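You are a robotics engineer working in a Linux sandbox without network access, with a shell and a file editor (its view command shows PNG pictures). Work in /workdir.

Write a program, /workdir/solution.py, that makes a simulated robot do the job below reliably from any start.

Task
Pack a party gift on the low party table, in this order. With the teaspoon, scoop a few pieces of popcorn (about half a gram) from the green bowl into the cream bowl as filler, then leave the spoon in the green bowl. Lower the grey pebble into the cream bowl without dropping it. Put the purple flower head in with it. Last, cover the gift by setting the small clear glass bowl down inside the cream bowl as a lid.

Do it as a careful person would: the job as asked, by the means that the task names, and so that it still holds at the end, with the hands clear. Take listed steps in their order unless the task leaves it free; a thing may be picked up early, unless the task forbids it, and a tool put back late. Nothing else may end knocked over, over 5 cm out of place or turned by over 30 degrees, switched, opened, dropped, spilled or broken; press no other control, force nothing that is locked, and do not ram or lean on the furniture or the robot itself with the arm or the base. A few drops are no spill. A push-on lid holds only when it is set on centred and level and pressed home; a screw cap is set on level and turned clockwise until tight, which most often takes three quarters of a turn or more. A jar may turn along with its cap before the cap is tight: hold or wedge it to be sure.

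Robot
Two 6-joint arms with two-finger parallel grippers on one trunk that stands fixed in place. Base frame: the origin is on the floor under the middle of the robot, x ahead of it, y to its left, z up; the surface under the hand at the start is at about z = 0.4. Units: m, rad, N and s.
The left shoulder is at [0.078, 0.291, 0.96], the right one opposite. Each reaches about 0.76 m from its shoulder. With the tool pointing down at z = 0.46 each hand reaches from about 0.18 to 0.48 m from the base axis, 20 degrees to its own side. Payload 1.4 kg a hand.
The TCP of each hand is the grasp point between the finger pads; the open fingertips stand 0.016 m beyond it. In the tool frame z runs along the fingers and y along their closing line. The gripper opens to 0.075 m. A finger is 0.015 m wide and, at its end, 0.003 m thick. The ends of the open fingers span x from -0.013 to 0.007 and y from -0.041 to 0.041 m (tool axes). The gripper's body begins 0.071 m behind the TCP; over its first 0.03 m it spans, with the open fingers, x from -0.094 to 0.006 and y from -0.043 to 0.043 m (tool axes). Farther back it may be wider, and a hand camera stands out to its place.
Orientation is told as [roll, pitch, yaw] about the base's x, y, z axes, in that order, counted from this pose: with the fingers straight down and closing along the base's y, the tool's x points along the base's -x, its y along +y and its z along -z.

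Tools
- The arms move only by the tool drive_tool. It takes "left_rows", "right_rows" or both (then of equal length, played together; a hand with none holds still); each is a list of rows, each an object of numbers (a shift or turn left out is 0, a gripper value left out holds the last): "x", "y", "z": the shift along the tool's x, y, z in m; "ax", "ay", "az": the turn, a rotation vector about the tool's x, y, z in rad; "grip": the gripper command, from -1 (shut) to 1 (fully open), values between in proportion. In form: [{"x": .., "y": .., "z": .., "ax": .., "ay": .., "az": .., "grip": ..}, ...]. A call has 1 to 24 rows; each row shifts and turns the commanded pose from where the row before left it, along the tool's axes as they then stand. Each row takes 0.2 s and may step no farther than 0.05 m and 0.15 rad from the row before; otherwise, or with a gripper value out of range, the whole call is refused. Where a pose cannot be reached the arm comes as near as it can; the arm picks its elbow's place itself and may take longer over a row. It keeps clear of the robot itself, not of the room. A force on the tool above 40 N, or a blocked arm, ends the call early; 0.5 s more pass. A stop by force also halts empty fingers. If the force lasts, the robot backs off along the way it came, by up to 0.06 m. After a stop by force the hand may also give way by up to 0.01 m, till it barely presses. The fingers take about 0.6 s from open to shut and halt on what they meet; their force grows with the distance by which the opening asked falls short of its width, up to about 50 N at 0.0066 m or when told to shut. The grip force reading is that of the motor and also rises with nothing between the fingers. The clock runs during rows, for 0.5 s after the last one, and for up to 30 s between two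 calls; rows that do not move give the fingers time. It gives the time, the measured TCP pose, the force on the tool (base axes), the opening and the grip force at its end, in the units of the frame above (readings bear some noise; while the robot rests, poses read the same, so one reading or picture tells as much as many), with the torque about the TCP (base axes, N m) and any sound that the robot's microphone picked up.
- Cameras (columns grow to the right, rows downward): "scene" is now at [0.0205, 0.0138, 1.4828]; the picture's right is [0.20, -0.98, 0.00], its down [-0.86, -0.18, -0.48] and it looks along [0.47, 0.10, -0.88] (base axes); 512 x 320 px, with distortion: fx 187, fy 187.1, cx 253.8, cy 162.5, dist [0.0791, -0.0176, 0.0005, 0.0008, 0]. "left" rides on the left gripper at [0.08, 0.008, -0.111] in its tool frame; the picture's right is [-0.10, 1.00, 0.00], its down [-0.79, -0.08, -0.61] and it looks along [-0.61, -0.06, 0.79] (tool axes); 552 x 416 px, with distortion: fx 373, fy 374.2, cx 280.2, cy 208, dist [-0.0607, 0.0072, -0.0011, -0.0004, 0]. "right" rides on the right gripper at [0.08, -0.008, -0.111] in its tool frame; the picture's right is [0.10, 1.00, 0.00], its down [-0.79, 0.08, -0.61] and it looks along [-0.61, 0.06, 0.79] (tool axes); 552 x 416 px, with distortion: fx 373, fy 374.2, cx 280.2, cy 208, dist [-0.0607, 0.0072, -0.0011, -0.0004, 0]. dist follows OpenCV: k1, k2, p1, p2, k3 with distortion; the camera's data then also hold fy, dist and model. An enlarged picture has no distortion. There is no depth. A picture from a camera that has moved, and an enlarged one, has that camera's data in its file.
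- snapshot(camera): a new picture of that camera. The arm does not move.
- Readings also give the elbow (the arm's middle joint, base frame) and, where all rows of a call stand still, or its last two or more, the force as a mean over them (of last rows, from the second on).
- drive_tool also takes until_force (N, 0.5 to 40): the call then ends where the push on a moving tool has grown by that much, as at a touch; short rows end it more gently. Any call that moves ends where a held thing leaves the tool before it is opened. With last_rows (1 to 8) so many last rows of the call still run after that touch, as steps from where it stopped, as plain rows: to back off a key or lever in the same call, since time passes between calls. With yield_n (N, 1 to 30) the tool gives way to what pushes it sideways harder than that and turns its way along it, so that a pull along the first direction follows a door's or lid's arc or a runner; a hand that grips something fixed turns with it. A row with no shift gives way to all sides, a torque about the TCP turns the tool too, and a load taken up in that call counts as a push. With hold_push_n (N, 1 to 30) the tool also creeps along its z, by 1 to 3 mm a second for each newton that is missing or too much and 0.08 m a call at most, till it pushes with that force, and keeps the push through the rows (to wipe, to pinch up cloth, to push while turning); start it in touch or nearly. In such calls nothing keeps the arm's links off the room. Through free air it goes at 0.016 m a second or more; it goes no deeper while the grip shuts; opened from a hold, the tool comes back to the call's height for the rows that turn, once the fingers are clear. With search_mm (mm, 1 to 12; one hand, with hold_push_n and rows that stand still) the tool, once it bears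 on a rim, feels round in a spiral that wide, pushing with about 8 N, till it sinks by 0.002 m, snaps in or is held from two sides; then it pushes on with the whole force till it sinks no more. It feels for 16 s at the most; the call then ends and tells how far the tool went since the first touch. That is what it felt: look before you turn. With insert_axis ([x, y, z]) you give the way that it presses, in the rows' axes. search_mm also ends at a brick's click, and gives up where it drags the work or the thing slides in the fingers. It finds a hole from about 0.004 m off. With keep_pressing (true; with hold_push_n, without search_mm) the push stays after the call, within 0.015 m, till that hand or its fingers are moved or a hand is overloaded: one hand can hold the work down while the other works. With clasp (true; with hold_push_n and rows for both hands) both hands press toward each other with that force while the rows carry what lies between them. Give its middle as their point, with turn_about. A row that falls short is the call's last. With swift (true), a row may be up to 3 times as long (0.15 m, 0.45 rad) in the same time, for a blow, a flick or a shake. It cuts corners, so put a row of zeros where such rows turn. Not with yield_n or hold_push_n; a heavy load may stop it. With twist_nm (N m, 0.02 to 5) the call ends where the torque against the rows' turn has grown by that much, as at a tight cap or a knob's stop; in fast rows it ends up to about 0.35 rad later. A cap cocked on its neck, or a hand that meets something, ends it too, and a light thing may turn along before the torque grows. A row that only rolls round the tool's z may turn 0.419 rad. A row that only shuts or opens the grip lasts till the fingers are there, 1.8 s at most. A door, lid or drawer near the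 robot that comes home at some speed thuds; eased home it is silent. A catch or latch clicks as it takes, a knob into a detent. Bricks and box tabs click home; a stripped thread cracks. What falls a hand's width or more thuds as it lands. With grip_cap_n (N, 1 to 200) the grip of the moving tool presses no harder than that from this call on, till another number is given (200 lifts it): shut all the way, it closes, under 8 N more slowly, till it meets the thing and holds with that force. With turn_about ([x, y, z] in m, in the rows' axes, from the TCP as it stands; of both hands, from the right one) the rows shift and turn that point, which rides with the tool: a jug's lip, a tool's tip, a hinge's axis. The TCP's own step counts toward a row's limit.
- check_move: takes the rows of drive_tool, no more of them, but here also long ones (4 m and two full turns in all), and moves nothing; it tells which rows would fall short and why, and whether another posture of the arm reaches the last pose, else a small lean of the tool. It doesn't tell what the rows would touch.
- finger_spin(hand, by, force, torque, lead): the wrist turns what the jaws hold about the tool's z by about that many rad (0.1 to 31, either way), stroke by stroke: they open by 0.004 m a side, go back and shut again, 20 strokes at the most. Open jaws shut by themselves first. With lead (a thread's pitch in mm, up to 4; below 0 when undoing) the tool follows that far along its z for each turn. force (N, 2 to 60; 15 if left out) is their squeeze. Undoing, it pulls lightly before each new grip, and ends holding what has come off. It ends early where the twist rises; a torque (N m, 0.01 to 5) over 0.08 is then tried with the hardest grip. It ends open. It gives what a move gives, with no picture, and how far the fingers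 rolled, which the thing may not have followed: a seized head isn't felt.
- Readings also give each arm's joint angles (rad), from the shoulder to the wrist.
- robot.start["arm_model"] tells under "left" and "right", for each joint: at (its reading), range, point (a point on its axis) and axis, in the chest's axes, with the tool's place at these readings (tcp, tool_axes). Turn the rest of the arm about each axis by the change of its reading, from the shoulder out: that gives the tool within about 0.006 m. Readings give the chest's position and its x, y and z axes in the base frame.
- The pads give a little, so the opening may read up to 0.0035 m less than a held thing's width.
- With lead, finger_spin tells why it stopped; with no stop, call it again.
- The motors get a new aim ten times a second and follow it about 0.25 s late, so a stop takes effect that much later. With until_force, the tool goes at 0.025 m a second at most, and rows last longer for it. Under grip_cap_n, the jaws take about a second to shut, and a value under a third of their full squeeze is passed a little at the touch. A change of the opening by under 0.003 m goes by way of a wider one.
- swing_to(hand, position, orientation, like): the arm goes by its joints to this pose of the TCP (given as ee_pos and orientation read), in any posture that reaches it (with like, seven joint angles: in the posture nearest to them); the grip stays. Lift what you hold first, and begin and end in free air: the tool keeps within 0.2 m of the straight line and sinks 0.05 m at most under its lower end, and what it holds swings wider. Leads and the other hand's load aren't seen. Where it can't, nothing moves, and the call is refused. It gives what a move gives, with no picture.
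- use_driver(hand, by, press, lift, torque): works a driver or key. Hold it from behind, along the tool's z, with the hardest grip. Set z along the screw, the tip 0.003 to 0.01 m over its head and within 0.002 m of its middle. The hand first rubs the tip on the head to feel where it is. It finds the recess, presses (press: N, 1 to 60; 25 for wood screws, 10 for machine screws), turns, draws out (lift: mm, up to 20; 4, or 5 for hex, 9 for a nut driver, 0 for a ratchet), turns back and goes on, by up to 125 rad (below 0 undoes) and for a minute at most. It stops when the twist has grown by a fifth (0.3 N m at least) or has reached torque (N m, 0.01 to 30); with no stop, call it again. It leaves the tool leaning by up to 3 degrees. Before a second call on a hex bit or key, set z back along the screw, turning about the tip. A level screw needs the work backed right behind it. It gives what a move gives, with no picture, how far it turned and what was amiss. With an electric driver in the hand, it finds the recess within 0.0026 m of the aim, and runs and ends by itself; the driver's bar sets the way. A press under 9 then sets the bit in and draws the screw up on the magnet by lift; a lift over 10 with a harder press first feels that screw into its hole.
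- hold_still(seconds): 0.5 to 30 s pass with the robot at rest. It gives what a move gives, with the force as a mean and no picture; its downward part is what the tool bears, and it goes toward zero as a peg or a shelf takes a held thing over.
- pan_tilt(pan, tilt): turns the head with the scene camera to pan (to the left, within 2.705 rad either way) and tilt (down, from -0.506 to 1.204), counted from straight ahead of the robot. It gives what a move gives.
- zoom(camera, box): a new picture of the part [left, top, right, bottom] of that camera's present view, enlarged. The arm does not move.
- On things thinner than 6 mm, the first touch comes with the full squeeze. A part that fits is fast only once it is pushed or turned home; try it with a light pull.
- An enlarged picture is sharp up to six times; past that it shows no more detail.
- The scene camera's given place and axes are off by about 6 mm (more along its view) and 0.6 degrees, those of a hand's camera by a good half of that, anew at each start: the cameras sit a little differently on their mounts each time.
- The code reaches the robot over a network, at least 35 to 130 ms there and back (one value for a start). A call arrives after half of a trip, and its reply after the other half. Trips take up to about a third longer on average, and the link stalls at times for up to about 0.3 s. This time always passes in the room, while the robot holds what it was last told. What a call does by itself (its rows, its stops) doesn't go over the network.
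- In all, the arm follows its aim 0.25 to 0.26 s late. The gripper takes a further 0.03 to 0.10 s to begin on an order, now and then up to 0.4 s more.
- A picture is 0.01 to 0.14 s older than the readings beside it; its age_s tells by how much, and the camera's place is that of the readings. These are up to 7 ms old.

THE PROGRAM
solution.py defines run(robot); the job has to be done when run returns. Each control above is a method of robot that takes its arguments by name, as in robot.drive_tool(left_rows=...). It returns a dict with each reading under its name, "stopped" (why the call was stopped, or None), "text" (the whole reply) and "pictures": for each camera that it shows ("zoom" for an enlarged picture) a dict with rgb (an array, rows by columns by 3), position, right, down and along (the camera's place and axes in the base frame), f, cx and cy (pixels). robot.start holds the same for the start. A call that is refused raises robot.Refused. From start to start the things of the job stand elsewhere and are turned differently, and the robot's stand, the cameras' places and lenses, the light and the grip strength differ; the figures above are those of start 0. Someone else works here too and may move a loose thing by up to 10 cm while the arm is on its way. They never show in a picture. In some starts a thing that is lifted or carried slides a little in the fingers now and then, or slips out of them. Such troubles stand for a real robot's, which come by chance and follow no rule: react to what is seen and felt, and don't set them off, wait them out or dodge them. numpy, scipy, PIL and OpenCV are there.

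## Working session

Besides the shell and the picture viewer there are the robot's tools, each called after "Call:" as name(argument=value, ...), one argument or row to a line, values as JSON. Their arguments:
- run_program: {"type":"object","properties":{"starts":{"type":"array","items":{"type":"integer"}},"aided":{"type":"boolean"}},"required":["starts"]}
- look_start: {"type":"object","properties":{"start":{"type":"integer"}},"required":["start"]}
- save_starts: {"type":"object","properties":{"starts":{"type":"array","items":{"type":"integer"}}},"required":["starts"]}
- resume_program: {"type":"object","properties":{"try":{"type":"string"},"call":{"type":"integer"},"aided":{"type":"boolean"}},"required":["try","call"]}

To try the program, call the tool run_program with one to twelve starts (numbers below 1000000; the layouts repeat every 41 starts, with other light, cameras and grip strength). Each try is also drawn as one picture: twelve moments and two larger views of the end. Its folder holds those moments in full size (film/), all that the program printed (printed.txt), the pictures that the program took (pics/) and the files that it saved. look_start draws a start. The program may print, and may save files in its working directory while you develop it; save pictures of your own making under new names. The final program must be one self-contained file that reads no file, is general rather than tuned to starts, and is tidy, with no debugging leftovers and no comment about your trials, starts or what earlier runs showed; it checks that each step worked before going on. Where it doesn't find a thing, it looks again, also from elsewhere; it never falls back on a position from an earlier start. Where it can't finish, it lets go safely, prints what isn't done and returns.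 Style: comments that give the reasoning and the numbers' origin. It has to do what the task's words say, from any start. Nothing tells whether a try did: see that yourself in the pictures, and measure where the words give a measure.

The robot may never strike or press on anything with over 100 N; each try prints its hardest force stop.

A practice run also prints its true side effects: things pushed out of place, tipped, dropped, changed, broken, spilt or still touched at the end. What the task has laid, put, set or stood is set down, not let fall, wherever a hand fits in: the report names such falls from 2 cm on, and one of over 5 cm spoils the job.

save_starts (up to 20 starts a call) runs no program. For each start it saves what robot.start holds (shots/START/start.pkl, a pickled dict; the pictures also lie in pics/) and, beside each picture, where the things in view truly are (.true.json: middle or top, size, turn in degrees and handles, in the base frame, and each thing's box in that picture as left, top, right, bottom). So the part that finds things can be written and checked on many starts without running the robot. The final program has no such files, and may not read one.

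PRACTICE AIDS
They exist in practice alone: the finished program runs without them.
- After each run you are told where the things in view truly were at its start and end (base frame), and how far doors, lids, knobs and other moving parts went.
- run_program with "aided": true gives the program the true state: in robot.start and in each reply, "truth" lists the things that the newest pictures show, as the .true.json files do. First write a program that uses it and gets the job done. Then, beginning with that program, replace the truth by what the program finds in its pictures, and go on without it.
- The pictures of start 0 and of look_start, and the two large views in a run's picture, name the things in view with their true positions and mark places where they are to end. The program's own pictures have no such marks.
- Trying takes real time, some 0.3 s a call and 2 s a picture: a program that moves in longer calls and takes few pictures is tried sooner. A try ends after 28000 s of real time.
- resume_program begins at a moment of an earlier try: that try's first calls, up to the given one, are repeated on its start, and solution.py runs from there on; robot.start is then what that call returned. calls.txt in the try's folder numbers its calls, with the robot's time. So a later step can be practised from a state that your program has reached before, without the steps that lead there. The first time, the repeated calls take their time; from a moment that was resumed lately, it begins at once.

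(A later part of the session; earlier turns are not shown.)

```bash
cd /workdir && for s in 82307 82517 82391; do echo == $s; sed -n '/>> scoop_popcorn/,/TROUBLE/p' runs/033_start$s/log.txt | grep -v -e ' PIC ' -e has_spoon| sed -e 's/ dq \[[^]]*\]//' -e 's/  */ /g' | cut -c1-150; grep 'learn spoon' runs/033_start$s/log.txt | sed -n 4,6p; done
```

```text
== 82307
 40.6 >> scoop_popcorn
 41.8 l n1 at [328. 459.5 699.5] err [-2. -0.5 -0.5] F [-2. -0.7 1.6] w 75.0
 41.8 >> take_spoon
 41.8 >> inspect spoon
 44.0 r n7 at [ 384.5 -411. 516.3] err [-1. -0.8 0.1] F [-3.1 1.8 1.3] w 75.0
 45.1 learn spoon ok shown 0.84 share 0.76 d [ 7.2 9.8 -1.3] [ 0.4 -0.4 -0.1] -> [ 387.3 -415. 400. ] 174
 45.1 >> shifting_plan
 45.1 >> pinch_spoon
 47.2 r grip 27 cap 200 -> 27.4 0.0
 48.7 r n4 at [ 386.8 -413.8 465.3] err [ 0.3 2. -0.7] F [-4.1 1.1 6.2] w 27.4
 48.7 >> has_stayed spoon
 49.8 learn spoon ok shown 0.82 share 0.85 d [ 2.3 0.2 -0.1] [-0. -0.3 0.1] -> [ 386.9 -414.9 400. ] 174
 51.8 r n3 at [ 387.7 -416.5 441.4] err [ 1.2 -1.4 -0.7] F [-3.7 1.9 5.3] w 27.4
 52.9 r n2 at [ 386.7 -414.1 441.6] err [-0.2 0.8 -0.4] F [-2.7 0.2 3. ] w 27.4
 54.5 r n5 at [ 386.6 -416.3 422.5] err [ 0. -1.2 0.5] F [-2.5 1.6 4.2] w 27.4
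 55.3 r T n1 at [ 385. -416.6 420.8] err [-1.6 -0.3 0.2] F [-6. 3.1 7.5] w 27.4
 56.1 r T n1 at [ 385.4 -416.8 418.2] err [-1.1 -0.5 -0.3] F [-3.9 1.9 4.4] w 27.4
 56.9 r T n1 at [ 387. -417.3 416.5] err [ 0.4 -1. -0. ] F [-3.2 2.4 3.9] w 27.4
 57.8 r T n1 at [ 386.5 -416.5 414.2] err [-0.1 -0.2 -0.3] F [-3.1 0.5 3.5] w 27.4
 58.5 r T n1 at [ 386.2 -417.2 413.4] err [-0.3 -0.8 0.9] F [-5.1 2. 8.8] w 27.4
 59.4 r T n1 at [ 387.3 -417.2 413.7] err [ 0.7 -0.8 3.2] F [-3.2 0.3 7.3] w 27.4
 59.4 TOUCH True tip -2.4 
 60.4 r grip 0 cap 200 -> 0.0 39.3
 62.3 r grip 27 cap 200 -> 27.0 0.0
 62.3 TROUBLE pinch_spoon the fingers missed the spoon
 65.8 >> scoop_popcorn
 66.6 l n1 at [330.2 458.7 697.9] err [ 0.3 -1.2 -2.2] F [ 1.9 1.2 -0.9] w 75.0
 66.6 >> take_spoon
 68.9 r n8 at [ 330.1 -458.9 700.6] err [1.2 1.4 0.7] F [ 4.9 -3. -4.7] w 27.0
 68.9 learn green bowl ok shown 1.00 share 1.00 d [ 0.3 -0.1 -0.5] [-0.1 0.2 0.1] -> [ 461.8 -205.3 399.8] -0
 70.3 r n1 at [ 328.6 -459.3 700.8] err [-1.4 0.6 0.8] F [ 0.1 0.4 -1.2] w 27.0
 70.3 learn cream bowl ok shown 1.00 share 1.00 d [ 0.2 -0.2 -0.8] [-0.1 0.1 -0. ] -> [436.8 -24.2 400. ] -0
 70.3 >> inspect spoon
 72.6 r n6 at [ 375.5 -414.1 513.3] err [ 1.1 -0.1 -2.3] F [-3.9 1.3 4.8] w 27.0
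 74.1 r grip 75 cap 200 -> 75.0 0.0
 75.2 learn spoon REJ shown 1.00 share 0.89 d [-0. -0. -0.] [-0. 0. 0.] -> [ 385.8 -415. 400. ] 174
 75.2 learn spoon ok shown 1.00 share 0.89 d [-0.2 -0.8 -0.6] [ 0.1 0.1 -0. ] -> [ 470.6 -405.5 400. ] 170
 77.7 r n5 at [ 461.6 -411.9 518.6] err [0.5 0.1 3.2] F [-9.1 1.5 7.9] w 75.0
 78.8 learn spoon ok shown 1.00 share 0.89 d [-1.7 -1.5 -5.2] [-0. -0.2 -0.1] -> [ 476.5 -406.1 399.8] 170
 78.8 >> shifting_plan
 78.8 >> pinch_spoon
 78.8 >> flatten_spoon
 81.0 r grip 26 cap 200 -> 25.6 0.0
 83.7 r n10 at [ 515.6 -413.6 463.2] err [ 0.2 -0.9 -1.5] F [-5.7 2.3 8.1] w 25.6
 83.7 >> has_stayed spoon
 84.8 learn spoon ok shown 0.91 share 0.81 d [ 3.6 -2.6 -0.4] [-0. 0.3 -1. ] -> [ 471.4 -404.1 399.6] 169
 87.0 r grip 2 cap 200 -> 1.3 0.1
 88.3 r n3 at [ 502.4 -410.3 440.4] err [ 0.3 -0.2 0.5] F [-3.1 0.5 5.5] w 1.3
 90.1 r n6 at [ 512.2 -412.1 423.1] err [0.3 0.1 0.6] F [-3.7 0.9 4.4] w 1.3
 90.9 r T n1 at [ 512. -412. 420.6] err [-0.2 0.1 -0.4] F [-3.4 -0.1 4.7] w 1.3
 91.7 r T n1 at [ 513.2 -412.3 419.3] err [ 1. -0.2 0.3] F [-4. 1.5 5.9] w 1.3
 92.6 r T n1 at [ 515.8 -413.1 418.9] err [ 3.6 -1. 2. ] F [-5.3 1.1 7.1] w 1.3
 93.4 r T n1 at [ 518.2 -413.8 418.6] err [ 6. -1.6 3.7] F [-0.5 -0.2 3.7] w 1.3
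 93.4 TOUCH True tip 1.8 
 95.1 r n5 at [ 519.2 -413.3 427.4] err [ 1. 0.5 -1.2] F [ 2.9 -0.4 -6.2] w 1.3
 96.6 r grip 28 cap 200 -> 28.3 0.0
 98.9 r n8 at [ 482.3 -406.1 468.4] err [-1.1 0.4 1.9] F [-5.5 1.5 5.7] w 28.3
 98.9 >> has_stayed spoon
 100.0 learn spoon REJ shown 0.59 share 0.93 d [-0. -0. 0.] [0. 0. 0.] -> [ 471.4 -404.1 399.6] 169
 100.0 learn spoon ok shown 0.59 share 0.93 d [-0.6 0.2 -1.1] [-0.1 -0.2 0.1] -> [ 471.2 -408.3 400. ] 171
 101.9 r n3 at [ 477.1 -409.1 442.4] err [-1.2 0.2 0.3] F [-6.4 3.1 8.6] w 28.3
 103.7 r n6 at [ 484.5 -410.9 421. ] err [ 1.1 -0.8 -1.7] F [-4.4 1.8 5.2] w 28.3
 104.5 r T n1 at [ 485.4 -412.1 418.8] err [ 0.9 -1.1 -0.2] F [-7.1 2.9 7.6] w 28.3
 105.3 r T n1 at [ 485.4 -411.1 416.6] err [ 0.9 -0.2 -0.4] F [-4.5 1.3 5. ] w 28.3
 106.2 r T n1 at [ 485.6 -411.2 416.4] err [ 1.2 -0.3 1.4] F [-3.2 2. 6.2] w 28.3
 107.0 r T n1 at [ 485.3 -412. 416.6] err [ 0.9 -1.1 3.6] F [-5.2 2. 7.7] w 28.3
 107.0 TOUCH True tip -0.4 
 108.0 r grip 0 cap 200 -> 6.1 57.6
 109.5 r n4 at [ 483.7 -412.8 424.5] err [-3.8 0.5 -1.5] F [ 4.4 -0.2 -5.2] w 6.1
 114.9 r n24 at [ 445.5 -408.5 424.7] err [1.9 0.8 0.4] F [ 5.4 -1.4 -7. ] w 6.1
 115.8 r T n1 at [ 449.2 -408.6 424.3] err [ 3.7 -0.1 1.7] F [-3.7 0.2 4.2] w 6.1
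 116.6 r T n1 at [ 446.5 -408.6 420.1] err [ 1. -0.1 -0.5] F [-4.8 0.9 5.4] w 6.1
 117.4 r T n1 at [ 448. -408.3 419.3] err [2.5 0.2 0.7] F [-1.9 -0.1 3.2] w 6.1
 118.2 r T n1 at [ 447.5 -408.1 416.7] err [2. 0.4 0. ] F [-4.4 -0.8 5. ] w 6.1
 119.0 r T n1 at [ 449. -409. 417.] err [ 3.5 -0.5 2.4] F [-4.7 1.7 5.1] w 6.1
 119.9 r T n1 at [ 448. -408.7 415.8] err [ 2.4 -0.2 3.1] F [-4.7 1.1 8.8] w 6.1
 119.9 TOUCH True tip -1.2 load -2.0
 119.9 >> let_go
 121.3 r grip 28 cap 200 -> 28.1 0.0
 124.0 r n10 at [ 454.8 -405. 464.9] err [ 2.6 -0.9 -0.8] F [ 5.8 -2.2 -7.6] w 28.1
 124.0 >> inspect spoon
 130.4 r n14 at [ 447.8 -396.7 516.8] err [ 0.3 -0.9 1.2] F [-6.3 1. 5.6] w 28.1
 132.5 r grip 75 cap 200 -> 74.5 0.2
 133.6 learn spoon ok shown 0.97 share 0.95 d [0.6 0.1 2.4] [-0.5 -0.3 0. ] -> [ 454.6 -394.1 400.1] 50
 133.6 >> pinch_spoon
 133.6 >> flatten_spoon
 135.5 r grip 26 cap 200 -> 26.0 0.1
 138.5 r n12 at [ 419.8 -441.2 469.2] err [ 0.8 -1.2 1. ] F [-2.1 3.2 6.6] w 26.0
 138.5 >> has_stayed spoon
 139.6 learn green bowl ok shown 0.41 share 0.86 d [0.7 0.9 1.9] [ 0.3 -0.3 -0. ] -> [ 460.2 -206.8 400. ] -0
 139.6 learn cream bowl ok shown 0.76 share 0.96 d [0.4 0.2 0.5] [ 0.2 -0.3 -0. ] -> [435.1 -25.7 400.1] -0
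 139.6 learn spoon ok shown 1.00 share 0.99 d [-1.8 -3.6 -0.1] [-0. -0.1 -0.3] -> [ 456.1 -398. 400. ] 50
 141.6 r grip 2 cap 200 -> 1.9 0.0
 143.0 r n4 at [ 410.6 -448.4 439.3] err [-1.2 2. -0.9] F [-1.7 1.9 4.1] w 1.9
 144.0 r n2 at [ 412.1 -450.1 439.7] err [ 0.4 0.1 -0.4] F [-1.1 2.1 2.5] w 1.9
 145.7 r n5 at [ 417.6 -442.3 422.7] err [-0.6 0.4 -0.1] F [-4.5 1.4 5.5] w 1.9
 146.5 r T n1 at [ 418.7 -442.8 421. ] err [ 1. -0.5 0.4] F [-3.1 1.2 4. ] w 1.9
 147.3 r T n1 at [ 418.9 -442.9 419.2] err [ 1.3 -0.7 0.5] F [-2.8 1.5 5.2] w 1.9
 148.2 r T n1 at [ 419.3 -442.8 418.9] err [ 1.7 -0.5 2.2] F [-2.9 1.8 6.2] w 1.9
 149.0 r T n1 at [ 419.9 -443.1 418.6] err [ 2.3 -0.8 4. ] F [-3.8 0.9 9.6] w 1.9
 149.0 TOUCH True tip 1.7 
 150.6 r n5 at [ 418.7 -442.1 428.4] err [-1.2 1. -0.2] F [ 2.7 -0.7 -4.7] w 1.9
 152.0 r grip 29 cap 200 -> 29.0 0.0
 154.0 r n7 at [ 445.8 -414.7 466.5] err [ 2.7 -1.1 -0.4] F [-4. 2.2 6.2] w 29.0
 154.0 >> has_stayed spoon
 155.2 learn green bowl ok shown 0.53 share 0.86 d [0.3 0. 0.2] [-0. -0. 0.] -> [ 459.9 -207.2 400. ] -0
 155.2 learn cream bowl ok shown 0.82 share 1.00 d [0.1 0.2 0.2] [ 0.1 -0.1 -0. ] -> [435. -25.9 400.1] -0
 155.2 learn spoon ok shown 0.81 share 1.00 d [ 0.3 0.4 -0.2] [ 0. -0.1 0. ] -> [ 456. -398.1 400. ] 50
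 157.5 r n3 at [ 434.9 -421.7 440.4] err [-1.5 -0.5 0.2] F [-2.1 1.1 3.7] w 29.0
 159.3 r n6 at [ 443.4 -412.4 423.8] err [0.5 1.2 1. ] F [ 0.3 -0.4 -1.1] w 29.0
 160.2 r T n1 at [ 442.9 -412.1 421.5] err [-0.5 0.2 -0.3] F [-1.7 0.7 3.8] w 29.0
 161.0 r T n1 at [ 443.3 -412.3 419.5] err [-0.1 0.1 -0.3] F [-3.2 1.4 5.3] w 29.0
 161.8 r T n1 at [ 443.4 -412.3 417.9] err [0. 0. 0.1] F [-3. 0.3 4.1] w 29.0
 162.6 r T n1 at [ 443.6 -412.4 415.7] err [ 0.2 -0.1 -0.1] F [-5.2 2.2 8.7] w 29.0
 163.4 r T n1 at [ 443.1 -412.2 415.4] err [-0.3 0.1 1.6] F [-4.3 0.6 6.9] w 29.0
 164.4 r T n1 at [ 444. -412.5 415.5] err [ 0.6 -0.1 3.8] F [-3.7 0.3 6.4] w 29.0
 164.4 TOUCH True tip -1.5 
 165.4 r grip 0 cap 200 -> 5.8 56.8
 166.8 r n4 at [ 445. -412.6 422.6] err [-1.5 0.9 -3.2] F [ 1.1 0. -4.4] w 5.8
 167.8 r n2 at [ 445.1 -413. 454.3] err [ 0.1 -0.4 1.6] F [ 3. -2.3 -5.6] w 5.8
 167.8 >> look_at_hold
 168.9 ROLL 4 x -19
 171.0 r n6 at [ 488.1 -293.3 545.4] err [0.4 0.2 1.5] F [ 2.6 -0.4 -4.9] w 5.8
 171.0 >> popcorn_on_spoon
 171.8 r n1 at [ 489. -294.5 546.2] err [ 1.3 -0.9 2.3] F [1.3 1.2 0.2] w 5.8
 171.8 COUNT popcorn_on_spoon 0
 171.8 >> popcorn_in_cream
 171.8 learn cream bowl ok shown 1.00 share 1.00 d [ 0. -0.1 -0.3] [-0.1 0.1 -0. ] -> [435. -26. 400.] -0
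 171.8 COUNT popcorn_in_cream 0
 171.8 >> go_through_green
 175.8 r n7 at [ 475. -264.1 546.5] err [ 1.7 1.3 -1.8] F [-2.9 -1.9 3.6] w 5.8
 175.8 >> has_stayed green bowl
 176.9 learn green bowl ok shown 0.61 share 0.94 d [1.2 3.3 1.8] [0.1 0. 0.3] -> [ 459.6 -206.8 400.1] -0
 176.9 >> look_at_hold
 178.2 ROLL 19 x -22
 180.4 r n6 at [ 468. -267.9 501.2] err [-5.8 -1.6 -2.2] F [-5.8 -2.8 6. ] w 5.8
 181.8 r n4 at [ 475.8 -267.6 503. ] err [ 2.1 -0.8 -0.1] F [-4.1 -0.8 2.7] w 5.8
 182.8 r n2 at [ 472.2 -265.7 501.4] err [-1.4 1.1 -1.7] F [ 3.3 0.4 -5.4] w 5.8
 183.8 r n2 at [ 474.7 -268. 505.1] err [ 1.1 -1.1 2.1] F [ 1.9 0.8 -5.2] w 5.8
 193.7 r T n43 at [ 475.2 -262.4 507.5] err [ 1.9 -0.9 1. ] F [-2.9 -0.5 1.8] w 5.8
 193.7 >> popcorn_on_spoon
 196.3 r n10 at [ 485.9 -294.2 543.6] err [-1.1 0.9 0.2] F [ 3.5 0.3 -5.2] w 5.8
 196.3 COUNT popcorn_on_spoon 1
 196.3 >> pour
 200.8 r n17 at [ 475.1 -100.4 510.2] err [ 4.1 -1.8 1.9] F [ 7. 1. -5.5] w 5.8
 200.8 >> has_stayed cream bowl
 201.9 learn glass bowl ok shown 1.00 share 0.56 d [ 3.1 -5. -2.4] [-0.2 0.3 -0.6] -> [483.7 131.5 400.2] -0
 201.9 learn cream bowl REJ shown 0.81 share 0.92 d [-0. 0. 0.] [ 0. -0. -0.] -> [435.9 -24.6 400.1] -0
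 201.9 learn cream bowl ok shown 0.81 share 0.92 d [ 2.6 -4.8 3.3] [ 0.1 0.7 -0.4] -> [436. -14.3 400.7] 0
 203.1 r n1 at [474.1 -87.2 509.5] err [0.6 0.4 0.6] F [-5.6 -2.3 4. ] w 5.8
 207.5 r n19 at [433.6 -40.3 491.7] err [-2.8 -0.7 -3. ] F [ 0.2 -0.2 3.3] w 5.8
 211.2 r n15 at [473. -85.4 511.7] err [-0.3 2.1 2.6] F [0.1 0.3 0.5] w 5.8
 215.4 r n18 at [ 486.3 -295.6 538. ] err [-1.5 -0.2 -5.2] F [ 4. -1.1 -4.8] w 5.8
 215.4 >> popcorn_in_cream
 215.4 learn cream bowl REJ shown 1.00 share 1.00 d [ 0. -0. 0.] [-0. -0. -0.] -> [436. -14.3 400.7] 0
 215.4 learn cream bowl ok shown 1.00 share 1.00 d [ 0.8 0.5 -0.5] [-0.1 0.2 0. ] -> [436. -25.5 399.9] -0
 215.4 COUNT popcorn_in_cream 1
 215.4 >> go_through_green
 218.6 r n8 at [ 435.4 -261.2 552.1] err [2.7 0.7 2.1] F [-7.9 -2.9 6.3] w 5.8
 218.6 >> has_stayed green bowl
 219.7 learn green bowl ok shown 0.61 share 0.93 d [0.4 3. 1.5] [0.2 0. 0.3] -> [ 460.4 -206.7 400.1] -0
 219.7 >> look_at_hold
 221.1 ROLL 13 x -23
 223.2 r n6 at [ 433.1 -261.7 505.7] err [ 0.6 -0.1 1.9] F [-3.6 -1.4 3.2] w 5.8
 224.4 r n2 at [ 433.1 -261.5 503.1] err [ 0.8 0.6 -0.4] F [-4.8 -1.4 5.1] w 5.8
 234.1 r T n42 at [ 431.1 -258.3 504.3] err [-3.5 -1. -2. ] F [ 3.1 1.2 -6.3] w 5.8
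 234.1 >> popcorn_on_spoon
 236.1 r n7 at [ 487.5 -297.7 543.8] err [-0.1 -2. 0.6] F [-0.3 0. 1. ] w 5.8
 236.1 COUNT popcorn_on_spoon 1
 236.1 >> pour
 240.6 r n17 at [ 441.4 -105.2 508.3] err [-3.4 2. 0.4] F [-4.6 -1.6 4.7] w 5.8
 240.6 >> has_stayed cream bowl
 241.7 learn cream bowl ok shown 0.82 share 0.86 d [0.9 6.1 2.2] [0.3 0.2 0.4] -> [436. -24.4 399.9] -0
 244.3 r n7 at [474.1 -96.5 509.4] err [ 1.3 -0.7 0.3] F [-10. -4. 8.7] w 5.8
 248.7 r n19 at [433.1 -47.4 492.4] err [-1.5 -2.9 -2.5] F [-0.5 -0.1 3.9] w 5.8
 252.4 r n15 at [475.3 -96.5 511.4] err [2.7 1.8 3.4] F [ 3.3 0.7 -1.6] w 5.8
 256.4 r n17 at [ 485.1 -294.8 538.1] err [-2.6 0.2 -5. ] F [ 3. -0.3 -4.9] w 5.8
 256.4 >> popcorn_in_cream
 256.4 learn cream bowl ok shown 1.00 share 1.00 d [-0. -0.1 -0.1] [-0.1 0.1 -0. ] -> [436. -24.5 399.8] -0
 256.4 COUNT popcorn_in_cream 2
 256.4 >> go_through_green
 259.4 r n8 at [ 431.1 -258.8 553.1] err [-1.2 2.7 2.5] F [-6.8 -3. 5.4] w 5.8
 259.4 >> has_stayed green bowl
 260.5 learn green bowl ok shown 0.61 share 0.94 d [-1. 1.7 0.7] [0.1 0.2 0.2] -> [ 460.2 -205.8 400.1] -0
 260.5 >> look_at_hold
 262.0 ROLL 18 x -22
 264.2 r n6 at [ 433.7 -261.1 502.9] err [ 1.5 -0.3 -0.6] F [-5.8 -1.6 5.7] w 5.8
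 274.0 r T n42 at [ 434.9 -258.3 506.4] err [ 0.8 -1.8 0.5] F [ 3.4 0.6 -6.5] w 5.8
 274.0 >> popcorn_on_spoon
 276.1 r n7 at [ 488.7 -296.5 543.4] err [ 1.1 -1.9 0.2] F [-1.5 1.4 1.3] w 5.8
 276.1 COUNT popcorn_on_spoon 1
 276.1 >> pour
 280.5 r n17 at [ 444.3 -106.7 510.7] err [-0.5 -0.6 2.8] F [-3.2 -0.5 3.9] w 5.8
 280.5 >> has_stayed cream bowl
 281.6 learn glass bowl ok shown 0.70 share 0.58 d [-0.5 -1.6 -1.3] [-0.2 0.4 -0.2] -> [484.5 131.7 399.7] -0
 281.6 learn cream bowl REJ shown 0.82 share 0.88 d [-0. 0. 0.] [-0. -0. -0.] -> [436.2 -24.3 399.9] -0
 283.2 r n1 at [ 443.6 -105.1 506.6] err [-1.5 0.9 -1.3] F [-2.5 -1. 5. ] w 5.8
 287.9 r n20 at [428. -58.9 485.1] err [ 0.8 -1.3 -1.9] F [-1.2 -1.6 6.7] w 5.8
 291.7 r n16 at [ 442.1 -106.6 506.5] err [-2.9 -0.5 -1.5] F [ 3.1 1.7 -5.8] w 5.8
 295.8 r n17 at [ 489.6 -294. 544. ] err [1.8 0.6 0.9] F [ 5.5 -0.3 -6.8] w 5.8
 295.8 >> popcorn_in_cream
 295.8 learn cream bowl ok shown 1.00 share 1.00 d [-0. -0.1 -0. ] [-0. 0. -0.] -> [436.2 -24.4 399.8] -0
 295.8 COUNT popcorn_in_cream 3
 295.8 >> leave_spoon
 295.8 >> go_through_green
 298.9 r n8 at [ 435.3 -261.7 549.5] err [ 2.8 -0.5 -0.8] F [-2.8 -0.8 2.9] w 5.8
 298.9 >> has_stayed green bowl
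 299.9 learn green bowl ok shown 0.61 share 0.94 d [0. 1. 0.6] [0.1 0. 0.1] -> [ 460.4 -205.6 400.1] -0
 299.9 >> look_at_hold
 301.3 ROLL 19 x -22
 303.5 r n6 at [ 431.8 -259.8 505.4] err [-0.7 0.9 2. ] F [-5.5 -2.9 5.1] w 5.8
 304.5 r n2 at [ 432.6 -261.1 504.1] err [ 0.1 -0.2 0.8] F [-5. -1.3 3.5] w 5.8
 308.0 r T n14 at [ 439.3 -243.6 465.9] err [-1.6 0.8 -1.1] F [ 1. 1.2 -2.2] w 5.8
 308.0 >> let_go
 309.0 r grip 22 cap 200 -> 21.7 0.0
 311.6 r n10 at [ 440.9 -241.8 514.9] err [-0.4 0.6 -1.3] F [ 6.2 1.6 -6.7] w 21.7
 316.3 r n10 at [ 330.4 -461.4 701.2] err [ 0.3 -1.6 1.1] F [-0.6 0.7 -0.5] w 21.7
 316.3 learn green bowl ok shown 1.00 share 0.98 d [-0.1 -0. 0. ] [-0. 0.1 0. ] -> [ 460.3 -205.8 400.1] -0
 316.3 >> lower_pebble
 317.6 r n1 at [ 329.2 -458.9 700.9] err [-0.8 1.1 0.9] F [-3.4 0.8 1.8] w 21.7
 318.5 l n1 at [331.8 461.6 702.7] err [1.7 1.6 2.7] F [ 4.8 3.2 -3.3] w 75.0
 318.5 >> popcorn_in_cream
 318.5 learn cream bowl ok shown 1.00 share 1.00 d [-0. -0.1 -0. ] [-0. 0. -0.] -> [436.2 -24.4 399.9] -0
 318.5 COUNT popcorn_in_cream 3
 318.5 >> take_pebble
 318.5 >> inspect pebble
 322.1 l n13 at [472.9 132.8 534.6] err [-2.5 -2.6 -1.7] F [-8.7 3.3 5.7] w 75.0
 323.1 learn cream bowl ok shown 0.38 share 1.00 d [-0.1 1. -1.6] [0.3 0.1 0.2] -> [436.7 -24.8 399.8] -0
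 323.1 learn glass bowl ok shown 0.82 share 0.88 d [-0. 1.4 3.3] [ 0.4 -0.1 -0.2] -> [484.7 131.2 400.1] -0
 323.1 learn pebble ok shown 1.00 share 1.00 d [-0.4 -0.1 0.1] [-0.2 -0.1 -0.6] -> [485.1 131.4 404.6] -1
 324.6 l grip 58 cap 200 -> 58.0 0.0
 327.8 l n13 at [477. 133.7 476.6] err [-0.3 1.3 0.3] F [-2.7 2.5 6.7] w 58.0
 327.8 >> has_stayed pebble
 328.9 learn glass bowl ok shown 0.74 share 0.62 d [-2.4 1.3 -0.7] [ 0.2 0.5 -0. ] -> [484.8 131. 400.1] -0
< truncated lines 236-767 >
...wn 1.00 share 0.86 d [0. 0. 0.] [-0. 0. -0.] -> [ 350.1 -277.5 400. ] -32
 75.0 learn spoon ok shown 1.00 share 0.86 d [ 2.7 0.7 -1.8] [0.2 0.2 0.5] -> [ 351.9 -275.1 399.7] -31
 76.8 r grip 2 cap 200 -> 2.6 0.0
 78.0 r n3 at [ 299.1 -244.4 442.3] err [-2.1 -0.2 0.4] F [ 0.2 -0.4 3.9] w 2.6
 79.0 r n2 at [ 300.8 -244.1 441.7] err [-0.5 0.2 -0.5] F [1.3 0.6 2.8] w 2.6
 80.6 r n5 at [ 307.5 -245.2 423.5] err [1.8 2. 0.9] F [-0.8 1.1 2.2] w 2.6
 81.4 r T n1 at [ 308.6 -245.5 421.3] err [ 1.2 -0.3 -0.1] F [-0.6 0.9 2.3] w 2.6
 82.2 r T n1 at [ 308.8 -245.5 419.6] err [ 1.4 -0.3 0.2] F [0. 0.9 2.2] w 2.6
 82.9 r T n1 at [ 308.9 -246.1 418.2] err [ 1.5 -0.9 0.7] F [-1.8 0.9 5.9] w 2.6
 83.7 r T n1 at [ 308.2 -245.9 417.6] err [ 0.8 -0.7 2.1] F [1.3 1.4 9.2] w 2.6
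 84.5 r T n1 at [ 307.7 -246. 417.4] err [ 0.3 -0.8 3.8] F [-1.8 0.9 11.9] w 2.6
 84.5 TOUCH True tip 0.4 
 86.1 r n5 at [ 309.3 -246.8 428. ] err [ 1.7 -0.8 0.8] F [-0.5 1. -2.2] w 2.6
 87.0 r grip 29 cap 200 -> 28.5 0.0
 89.0 r n7 at [ 335.8 -264.1 466. ] err [ 0.6 0.9 -0.6] F [-1. 0.3 4.3] w 28.5
 89.0 >> has_stayed spoon
 90.1 learn spoon ok shown 0.71 share 1.00 d [ 0.5 -2.8 0.2] [-0.1 -0.2 -1.2] -> [ 350.9 -274.8 399.7] -32
 92.0 r n3 at [ 326.8 -260.1 440.4] err [-0.4 0.2 -0.5] F [-0.5 0.1 4. ] w 28.5
 93.6 r n5 at [ 334.3 -266.1 422.4] err [-0. -1.4 -0.2] F [-0.7 1. 2.2] w 28.5
 94.4 r T n1 at [ 331.9 -266.6 420.1] err [-2.3 -0.5 -0.4] F [0.1 1.5 2.8] w 28.5
 95.2 r T n1 at [ 332.6 -266.4 418.8] err [-1.7 -0.4 0.3] F [-0.5 1.3 2.9] w 28.5
 96.0 r T n1 at [ 332.7 -266.4 415.8] err [-1.5 -0.4 -0.6] F [-1.3 0.9 2.6] w 28.5
 96.7 r T n1 at [ 333.7 -266.2 415.8] err [-0.6 -0.2 1.4] F [-1.7 1.1 6.7] w 28.5
 97.5 r T n1 at [ 333.2 -266.3 415.7] err [-1.1 -0.3 3.3] F [-1.4 1. 9.1] w 28.5
 97.5 TOUCH True tip -1.3 
 98.5 r grip 0 cap 200 -> 5.9 52.9
 99.9 r n4 at [ 332.8 -264.9 425.9] err [-0.8 0.8 0.6] F [-1.2 1.4 -5.6] w 5.6
 101.0 r n2 at [ 331.6 -264.3 456.7] err [-1.1 0.9 0.8] F [ 0.2 -0.4 -1.8] w 5.6
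 101.0 >> look_at_hold
 102.1 ROLL 0 x -17
 107.1 r n18 at [ 467.5 -220.5 543.1] err [ 1.9 -1.1 -1.1] F [-1.3 0.2 2.5] w 5.6
 107.1 >> popcorn_on_spoon
 107.8 r n1 at [ 463.6 -217. 545.2] err [-2.3 1. 0.2] F [ 2.2 -0.2 -4.5] w 5.6
 107.8 COUNT popcorn_on_spoon 0
 107.8 >> popcorn_in_cream
 107.8 learn cream bowl ok shown 1.00 share 1.00 d [-0. -0. -0.2] [-0. 0. -0.] -> [452.5 24. 400.1] -0
 107.8 COUNT popcorn_in_cream 0
 107.8 >> go_through_green
 111.0 r n9 at [ 424. -193.9 546.8] err [ 2.1 1.2 -0.6] F [-4. -4.6 4.2] w 5.6
 111.0 >> has_stayed green bowl
 112.2 learn green bowl ok shown 0.59 share 0.95 d [-1.1 2.4 0.3] [0.1 0.1 0.3] -> [ 427.7 -137.7 400.1] 0
 112.2 >> look_at_hold
 113.6 ROLL 35 x -18
 115.6 r n6 at [ 418.7 -197.3 501.6] err [-2.6 -1.9 0.4] F [-6.1 -3.5 5.9] w 5.6
 116.8 r n3 at [ 421.5 -196.3 501.7] err [ 0.1 -0.5 0.6] F [-3.8 -3.3 4.8] w 5.6
 126.2 r T n41 at [ 422.8 -190.7 506.5] err [ 1.1 -0.4 -0.8] F [ 3.2 2.4 -7.4] w 5.6
 126.2 >> popcorn_on_spoon
 128.0 r n6 at [ 463.2 -218.5 542.9] err [-2.1 0.6 -1.8] F [-1.3 1.3 -3.7] w 5.6
 128.0 COUNT popcorn_on_spoon 3
 128.0 >> pour
 135.2 r n28 at [373.1 10.9 512.7] err [4.5 0.5 3.2] F [-2.9 -5. 5.5] w 5.6
 135.2 >> has_stayed cream bowl
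 136.2 learn green bowl ok shown 0.45 share 1.00 d [1.6 6. 0.4] [ 0.6 -0.2 0.3] -> [ 426.9 -138. 400.1] 0
 136.2 learn cream bowl ok shown 0.80 share 0.95 d [-1.4 1. 1.4] [ 0.2 0.2 -0.1] -> [450.3 22.7 400.1] 0
 137.5 r n1 at [366.6 9.5 509.7] err [-0.5 0.3 0.1] F [ 2.2 1.3 -5.1] w 5.6
 142.0 r n19 at [417.4 -3.3 498. ] err [-0.9 -0.8 -1.6] F [-6.9 -1.9 10.2] w 5.6
 145.8 r n16 at [366.5 8.4 509.9] err [-0.5 -1.3 -0.1] F [ 3.4 2.9 -7. ] w 5.6
 152.6 r n28 at [ 462.8 -218. 545.9] err [-0.5 2.4 1.4] F [ 1.8 1.1 -1.1] w 5.6
 152.6 >> popcorn_in_cream
 152.6 learn cream bowl ok shown 1.00 share 1.00 d [-0. 0. -0.1] [-0. 0. -0.] -> [450.3 22.7 400.1] 0
 152.6 COUNT popcorn_in_cream 3
 152.6 >> leave_spoon
 152.6 >> go_through_green
 155.3 r n9 at [ 420.6 -196.2 545.3] err [ 1.2 0.9 -2.7] F [-5.9 -4.5 6.2] w 5.6
 155.3 >> has_stayed green bowl
 156.3 learn green bowl ok shown 0.59 share 0.95 d [-0.8 1.3 -0.4] [0.1 0.1 0.1] -> [ 425.7 -138.7 400.1] 0
 156.3 >> look_at_hold
 157.7 ROLL 35 x -19
 159.7 r n6 at [ 419.7 -196.7 504. ] err [0.4 0.4 2.8] F [-5.4 -3.8 4.9] w 5.6
 160.7 r n2 at [ 420.1 -197.4 501. ] err [ 0.8 -0.2 -0.4] F [-5.9 -3.6 5.2] w 5.6
 164.0 r T n13 at [ 420.2 -181. 465.7] err [-1. -2.7 0. ] F [ 1.1 0.9 -1.6] w 5.6
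 164.0 >> let_go
 165.0 r grip 22 cap 200 -> 21.8 0.1
 167.5 r n10 at [ 424.8 -177.5 517.9] err [ 2.6 -1.4 1.2] F [ 4.7 2.9 -6.1] w 21.8
 172.5 r n11 at [ 327.4 -457.4 698.2] err [-2.8 2.3 -1.8] F [ 2.2 -0.2 -2.3] w 21.8
 172.5 learn green bowl ok shown 1.00 share 0.99 d [-0. -0. -0.1] [0. 0.1 0. ] -> [ 425.7 -138.7 400.1] 0
 172.5 >> lower_pebble
 174.0 r n1 at [ 329. -460.3 700.5] err [-1. -0.4 0.4] F [-1.1 2.1 1.5] w 21.8
 174.8 l n1 at [331.7 460.8 700.6] err [1.7 0.9 0.6] F [-0.6 -1.4 0.2] w 75.1
 174.8 >> popcorn_in_cream
 174.8 learn cream bowl ok shown 1.00 share 1.00 d [-0. -0. -0.] [-0. 0. -0.] -> [450.3 22.9 400.1] 0
 174.8 COUNT popcorn_in_cream 3
 174.8 >> take_pebble
 174.8 >> inspect pebble
 177.8 l n11 at [475.1 185.9 537.3] err [1.7 0.5 1.5] F [-9.8 2.1 6.3] w 75.1
 178.9 learn cream bowl ok shown 0.40 share 1.00 d [ 0.9 1.7 -2.2] [0.4 0.1 0.5] -> [451.3 22.1 400.1] 0
 178.9 learn glass bowl ok shown 0.88 share 0.88 d [-12.7 -11.2 4. ] [ 0.4 0. -0.2] -> [483. 178.8 400.5] 0
 178.9 learn pebble ok shown 1.00 share 1.00 d [-0.8 -0.4 0.4] [-0.2 -0.1 -0.4] -> [483.5 179.2 405. ] -2
 180.3 l grip 58 cap 200 -> 58.1 0.1
 182.9 l n10 at [474.7 181.9 475.7] err [-2.5 1.3 -1.5] F [-3.1 1.5 6.6] w 58.1
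 182.9 >> has_stayed pebble
 184.0 learn glass bowl ok shown 0.83 share 0.87 d [-3.2 0.1 -0.9] [-0.1 -0.5 -0.2] -> [481. 179.7 400.6] 0
 184.0 learn pebble ok shown 1.00 share 1.00 d [ 0. -0.1 0.7] [-0.3 -0.5 -0. ] -> [481.5 180. 405.3] -2
 185.5 l n3 at [465.6 181.4 450.2] err [0.8 1.1 0.1] F [-2.9 2.3 5.7] w 58.1
 187.1 l n5 at [477.9 179.8 433.9] err [ 2.9 -0.3 1. ] F [-5. 1.7 7.2] w 58.1
 187.8 l T n1 at [477.5 180. 432.1] err [-0.4 0.2 0.2] F [-3.8 0.8 5. ] w 58.1
 188.6 l T n1 at [476.7 180.2 430.1] err [-1.2 0.4 0.2] F [-3.4 0.9 5.9] w 58.1
 189.4 l T n1 at [477.8 179.8 428.8] err [-0. 0. 0.9] F [-2.3 -0.1 3.6] w 58.1
 190.2 l T n1 at [477.4 179.9 427. ] err [-0.5 0.1 1.1] F [-2.5 -0.1 4.4] w 58.1
 191.0 l T n1 at [477.3 179.9 424.9] err [-0.6 0.1 1. ] F [-2.6 0.3 4.4] w 58.1
 191.8 l T n1 at [477.8 179.8 422.7] err [-0.1 0.1 0.8] F [-0.7 -1.7 1.3] w 58.1
 192.5 l T n1 at [476.8 180.1 420.2] err [-1.1 0.3 0.3] F [-3.9 0.8 6.8] w 58.1
 193.3 l T n1 at [477.9 179.7 419.9] err [ 0. -0. 2.] F [-2.7 1.8 5. ] w 58.1
 194.1 l T n1 at [477.4 179.9 419.2] err [-0.4 0.1 3.3] F [-6. 1.5 10.3] w 57.7
 194.1 TOUCH True tip 2.2 
 196.2 l grip 0 cap 20 -> 38.9 16.1
 197.6 l n4 at [475. 176.6 428.5] err [-5.3 -0.6 -0.9] F [-0.5 0.9 -1.5] w 38.9
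 199.2 l n5 at [475. 176.5 477.9] err [ 0.2 -0.2 -0.5] F [ 2.8 -1.3 -3.9] w 38.9
 199.2 >> over_cream
 203.4 l n11 at [451.6 23.2 512.1] err [2.7 0.7 0.6] F [ 3.2 -1.1 -2.4] w 38.5
 203.4 >> has_stayed cream bowl
 204.5 learn green bowl ok shown 0.71 share 0.83 d [ 0.1 -1.2 1.7] [-0.3 0.2 0.1] -> [ 424.9 -139.5 399.9] -0
 204.5 learn cream bowl ok shown 0.54 share 0.84 d [ 1.2 -0.4 -1.2] [-0.3 0. -0.2] -> [450.9 20.9 399.5] 0
 207.5 l n9 at [437.2 23.9 444.3] err [-1.9 2.3 -2.6] F [-5.3 2.7 6.2] w 38.5
 208.8 l n3 at [437.9 22. 445.4] err [-1. 0.2 -1.4] F [-3.1 1.7 -0.2] w 38.5
 209.9 l n2 at [439.8 20.7 447.7] err [ 0.9 -0.9 0.9] F [ 6.2 -2.8 -9.6] w 38.5
 211.5 l n4 at [439.7 22.3 432.7] err [0.8 0.6 0.8] F [-6.4 2.9 9. ] w 38.5
 212.9 l T n1 at [439.8 22.1 430.3] err [ 0.1 -0.1 -0.4] F [-6. 3.3 7.2] w 38.5
 213.8 l T n1 at [440.9 22.2 429.8] err [ 1.2 -0. 1.1] F [-1.2 0.2 3.2] w 38.5
 214.7 l T n1 at [440.6 19.7 429.1] err [ 1. -2.5 2.4] F [-1.4 1. -0.1] w 38.5
 215.6 l T n1 at [441.2 21.6 426.8] err [ 1.5 -0.6 2.1] F [ 0.9 -1. -2.5] w 38.5
 216.4 l T n1 at [440.9 20.6 425.5] err [ 1.3 -1.6 2.8] F [-1.7 1.2 2.8] w 38.5
 216.4 TOUCH True tip 8.6 load 3.7
 216.4 >> let_go
 218.4 l grip 48 cap 200 -> 48.5 0.1
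 221.1 l n10 at [434.6 29.5 473.8] err [ 1.9 -2.1 2.8] F [ 3.2 -2.3 -4.7] w 48.5
 221.1 >> is_in_cream pebble
 221.1 >> inspect pebble
 223.5 l n9 at [425.9 32.3 535.1] err [-0.3 -0.9 0.9] F [-6.9 4.6 5.1] w 48.5
 225.3 l grip 75 cap 200 -> 74.7 0.1
 226.3 learn green bowl ok shown 0.45 share 0.94 d [0.6 0.1 0.1] [ 0.1 -0.1 0. ] -> [ 425.7 -140.7 400. ] 0
 226.3 learn cream bowl ok shown 0.87 share 1.00 d [-0.4 -0.5 -0.8] [-0.1 0.1 0.1] -> [451.1 20.5 399.5] -0
 226.3 learn pebble ok shown 1.00 share 1.00 d [7.2 0.7 1.6] [ 1.5 -1.4 -6.9] -> [445.6 13.9 406.1] -67
 226.3 >> put_flower
 226.3 >> has_flower
 230.3 l n15 at [331.8 460.7 698.6] err [ 1.2 0.6 -1.2] F [ 4. 0.9 -4.5] w 74.7
 230.3 learn cream bowl ok shown 1.00 share 1.00 d [-0. -0. 0.] [-0. 0. 0.] -> [451.1 20.5 399.5] -0
 230.3 >> popcorn_in_cream
 230.3 learn cream bowl ok shown 1.00 share 1.00 d [-0. -0. 0.] [-0. 0. 0.] -> [451.1 20.5 399.5] -0
 230.3 COUNT popcorn_in_cream 3
 230.3 >> take_flower
 230.3 >> inspect flower
 233.3 l n10 at [530.2 294.1 516.8] err [ 0.4 -3.3 4.1] F [-0.6 0.6 0.2] w 74.7
 234.4 learn flower ok shown 1.00 share 1.00 d [1.6 1.5 1.5] [ 0.1 -0.2 0.1] -> [559. 295.6 400.1] -0
 235.7 l grip 68 cap 200 -> 67.7 0.1
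 238.1 l n9 at [553.9 298.8 465.3] err [-3.5 2.5 -2.1] F [-3.9 -0.8 6.4] w 67.7
 238.1 >> has_stayed flower
 239.2 learn flower ok shown 1.00 share 1.00 d [-1. 3.3 -0.2] [0.1 0. 0.2] -> [558.2 296.1 400.1] -0
 240.7 l n3 at [547.2 296.3 439.5] err [ 3. -0.1 0.4] F [-2.3 0.4 4.8] w 67.7
 241.9 l n3 at [545.5 295.6 439.5] err [ 1.3 -0.6 0.5] F [ 5.6 0.5 -8.7] w 67.7
 243.5 l n5 at [554.9 296.6 422.8] err [-0.7 0.1 0. ] F [-5.4 -0.3 7.7] w 67.7
 244.6 l T n1 at [555.3 295.7 420.8] err [ 0.4 -1. 0. ] F [-6.2 0. 5.8] w 67.7
 245.3 l T n1 at [554.4 296.7 419. ] err [-0.6 0. 0.2] F [-4.1 -0.2 5.6] w 67.7
 246.1 l T n1 at [554.9 296.8 416.7] err [-0.1 0.1 -0. ] F [-5.3 -1. 6. ] w 67.7
 246.9 l T n1 at [554.5 297.8 414. ] err [-0.5 1.1 -0.7] F [-4.4 -0.3 5.5] w 67.7
 247.7 l T n1 at [555.3 296.8 414.5] err [0.4 0.2 1.7] F [-6.5 -0.3 8.1] w 67.7
 248.5 l T n1 at [554.6 297.9 413.5] err [-0.4 1.1 2.8] F [-13.1 0. 19.3] w 67.3
 248.5 TOUCH True tip -3.2 
 249.3 l n1 at [555.2 297.9 414.4] err [ 0.5 0. -1. ] F [ 3.7 0.6 -4.9] w 67.7
 251.7 l grip 0 cap 4 -> 44.8 6.2
 252.9 l n3 at [552.8 298.6 424.2] err [-3. -0.2 -1. ] F [ 7.6 -0.5 -9.8] w 44.8
 252.9 >> over_cream
 252.9 >> flower_place
 252.9 PLAN flower r 30 tilt 12 z 32 [29. 7.8 32.9]
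 258.4 l n24 at [449.2 22. 512.5] err [-1.7 0.2 1.7] F [-3.6 3.4 6.1] w 44.8
 258.4 >> has_stayed cream bowl
 259.5 learn glass bowl ok shown 0.57 share 0.56 d [ 0.7 -1.3 1.5] [ 0.5 0.3 -0.4] -> [482.9 177.3 400.6] 0
 259.5 learn cream bowl ok shown 0.51 share 0.97 d [ 1.4 -0.5 -1.5] [-0.3 -0.3 0.1] -> [451.4 19.1 399. ] -0
 259.5 >> flower_place
 259.5 PLAN flower r 30 tilt 12 z 32 [29. 7.8 33.3]
 262.4 l n9 at [476.7 25.5 463.5] err [1.7 0.8 0.5] F [-5.3 3.8 6.7] w 44.8
 263.3 l n2 at [476.9 23.9 464.5] err [ 2.1 -1.2 1.5] F [-1.2 1. 1.1] w 44.8
 264.3 l n2 at [473.9 26. 461.4] err [-1. 0.8 -1.6] F [-0.2 -0.9 -1.8] w 44.8
 265.3 l n2 at [474.4 26.9 461.4] err [-0.6 1.7 -1.7] F [-0.3 -0.6 -1.9] w 44.8
 266.6 l n4 at [472.7 24.2 447.4] err [-2.2 -0.9 -0.6] F [-3.4 3.4 3.6] w 44.8
 266.6 >> let_go
 267.6 l grip 55 cap 200 -> 54.8 0.0
 270.2 l n10 at [457.7 18.8 487.8] err [ 2.1 0.2 -1.7] F [ 3.5 -1.8 -5.8] w 54.8
 270.2 >> has_flower
 274.2 l n17 at [329.8 460.2 702. ] err [-0.7 0. 2. ] F [ 3.1 2.3 -3.8] w 54.8
 274.2 learn cream bowl ok shown 1.00 share 1.00 d [-0. 0. 0.] [0. 0. 0.] -> [451.4 19.1 399. ] -0
 274.2 >> set_lid
 274.2 >> take_glass
 274.2 >> inspect glass bowl
 277.3 l n11 at [470.2 177.6 552.4] err [-3. -4.5 2. ] F [-1.7 1. 1.2] w 54.8
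 278.4 learn cream bowl ok shown 0.56 share 1.00 d [ 0.2 0. -0.7] [ 0.1 -0. 0.1] -> [451.5 19. 399. ] -0
 278.4 learn glass bowl ok shown 0.94 share 0.87 d [0.8 1.1 1.8] [ 0.3 -0.1 -0.2] -> [483.9 177.3 401.2] 0
 279.7 l grip 28 cap 200 -> 27.8 0.1
 283.3 l n14 at [424.2 195.6 489.4] err [-2.2 1.6 -2. ] F [-1.1 0.1 4.2] w 27.8
 283.3 >> has_stayed glass bowl
 284.3 learn cream bowl ok shown 0.34 share 0.98 d [-0.9 0.6 0.4] [-0.1 -0.2 -0.1] -> [451.4 19.2 399. ] -0
 284.3 learn glass bowl REJ shown 0.67 share 0.84 d [ 0. -0. -0.] [-0. -0. -0.] -> [483.9 177.5 401.2] 0
 286.0 l n4 at [418.4 196.4 458.4] err [ 0.3 -0.2 -0.6] F [-0.7 0.9 3.3] w 27.8
 287.6 l n5 at [428.1 193.8 443.3] err [ 2.4 -0.5 2.7] F [-2.8 0.6 5.3] w 27.8
 288.6 l grip 0 cap 200 -> 3.0 53.0
 289.7 l n3 at [417.8 197. 447.1] err [-8.9 2.9 -5.4] F [-0.2 0.6 -5.1] w 3.0
 289.7 >> over_cream
 293.9 l n18 at [447. 24.9 527. ] err [-4.4 5.3 -2.6] F [-2.9 2.7 2.9] w 3.0
 293.9 >> has_stayed cream bowl
 295.0 learn green bowl ok shown 0.48 share 0.91 d [-1. -1.6 0.4] [-0.1 -0.1 -0.2] -> [ 425.8 -141.9 399.9] -0
 295.0 learn cream bowl ok shown 0.64 share 0.76 d [0.5 0.3 0.4] [ 0. -0.1 -0.1] -> [451.5 19.4 399. ] -0
 297.6 l n9 at [408.9 49.9 492.7] err [ 4. -2.7 0.4] F [-1.7 2.3 5.9] w 3.0
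 299.0 l n4 at [405.5 52.6 491.8] err [ 0.4 -0.3 -0.4] F [ 2.5 -0.9 -4.3] w 3.0
 300.4 l n4 at [406.2 51.3 479.1] err [ 1.2 -1.6 1.9] F [-1.5 0.2 2.4] w 3.0
 301.2 l T n1 at [406.2 51.3 477.3] err [-0.1 0.1 0.2] F [-1.2 1.7 2.5] w 3.0
 302.0 l T n1 at [407. 51.1 476.2] err [ 0.8 -0.1 1.1] F [-1.9 1.4 4.8] w 3.0
 302.8 l T n1 at [406. 51.4 474.1] err [-0.2 0.2 1. ] F [-3. 1.3 3.5] w 3.0
 303.5 l T n1 at [405.1 50.6 471.9] err [-1.1 -0.7 0.7] F [-3.5 3.2 7.7] w 3.0
 304.3 l T n1 at [405.9 50.4 469.8] err [-0.3 -0.9 0.7] F [-2.2 2.7 4.7] w 3.0
 305.1 l T n1 at [406.6 50.1 468.4] err [ 0.4 -1.1 1.2] F [-2.4 2.6 7.1] w 3.0
 305.9 l T n1 at [406.6 50.1 467.8] err [ 0.4 -1.1 2.7] F [-3.5 3.4 9.4] w 3.0
 305.9 TOUCH True tip 51.4 load 28.5
 305.9 >> let_go
 307.3 l grip 12 cap 200 -> 11.8 0.1
 309.9 l n10 at [403. 52.7 519. ] err [ 5.5 -3.6 3.4] F [ 1.9 -2.2 -6.7] w 11.8
 309.9 >> is_in_cream glass bowl
 309.9 >> inspect glass bowl
 313.0 l n12 at [439.9 26.9 576.1] err [-0.4 -1. 0.5] F [-9.3 6.8 6.6] w 11.8
 314.1 l grip 75 cap 200 -> 74.4 0.0
 315.2 learn green bowl ok shown 0.69 share 0.95 d [ 0.5 1.7 -0.4] [0. 0.2 0.2] -> [ 426. -142. 399.9] -0
 315.2 learn cream bowl ok shown 0.71 share 0.91 d [ 0.6 -0.1 0.1] [ 0. -0.1 -0.2] -> [451.5 19.4 399. ] -0
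 315.2 learn glass bowl ok shown 0.86 share 0.79 d [1.2 2.1 1.9] [-3. -2.3 0. ] -> [457.2 16.8 429.4] 0
 319.2 l n15 at [329.2 460.9 701.1] err [-0.2 0.4 1.2] F [ 4.8 2. -4. ] w 74.4
  69.7   learn spoon ok shown 1.00 share 0.91 d [-1.9  2.   0.7] [0.1 0.2 0. ] -> [ 351.  -277.4  400. ] -32
  75.0   learn spoon REJ shown 1.00 share 0.86 d [0. 0. 0.] [-0.  0. -0.] -> [ 350.1 -277.5  400. ] -32
  75.0   learn spoon ok shown 1.00 share 0.86 d [ 2.7  0.7 -1.8] [0.2 0.2 0.5] -> [ 351.9 -275.1  399.7] -31
```

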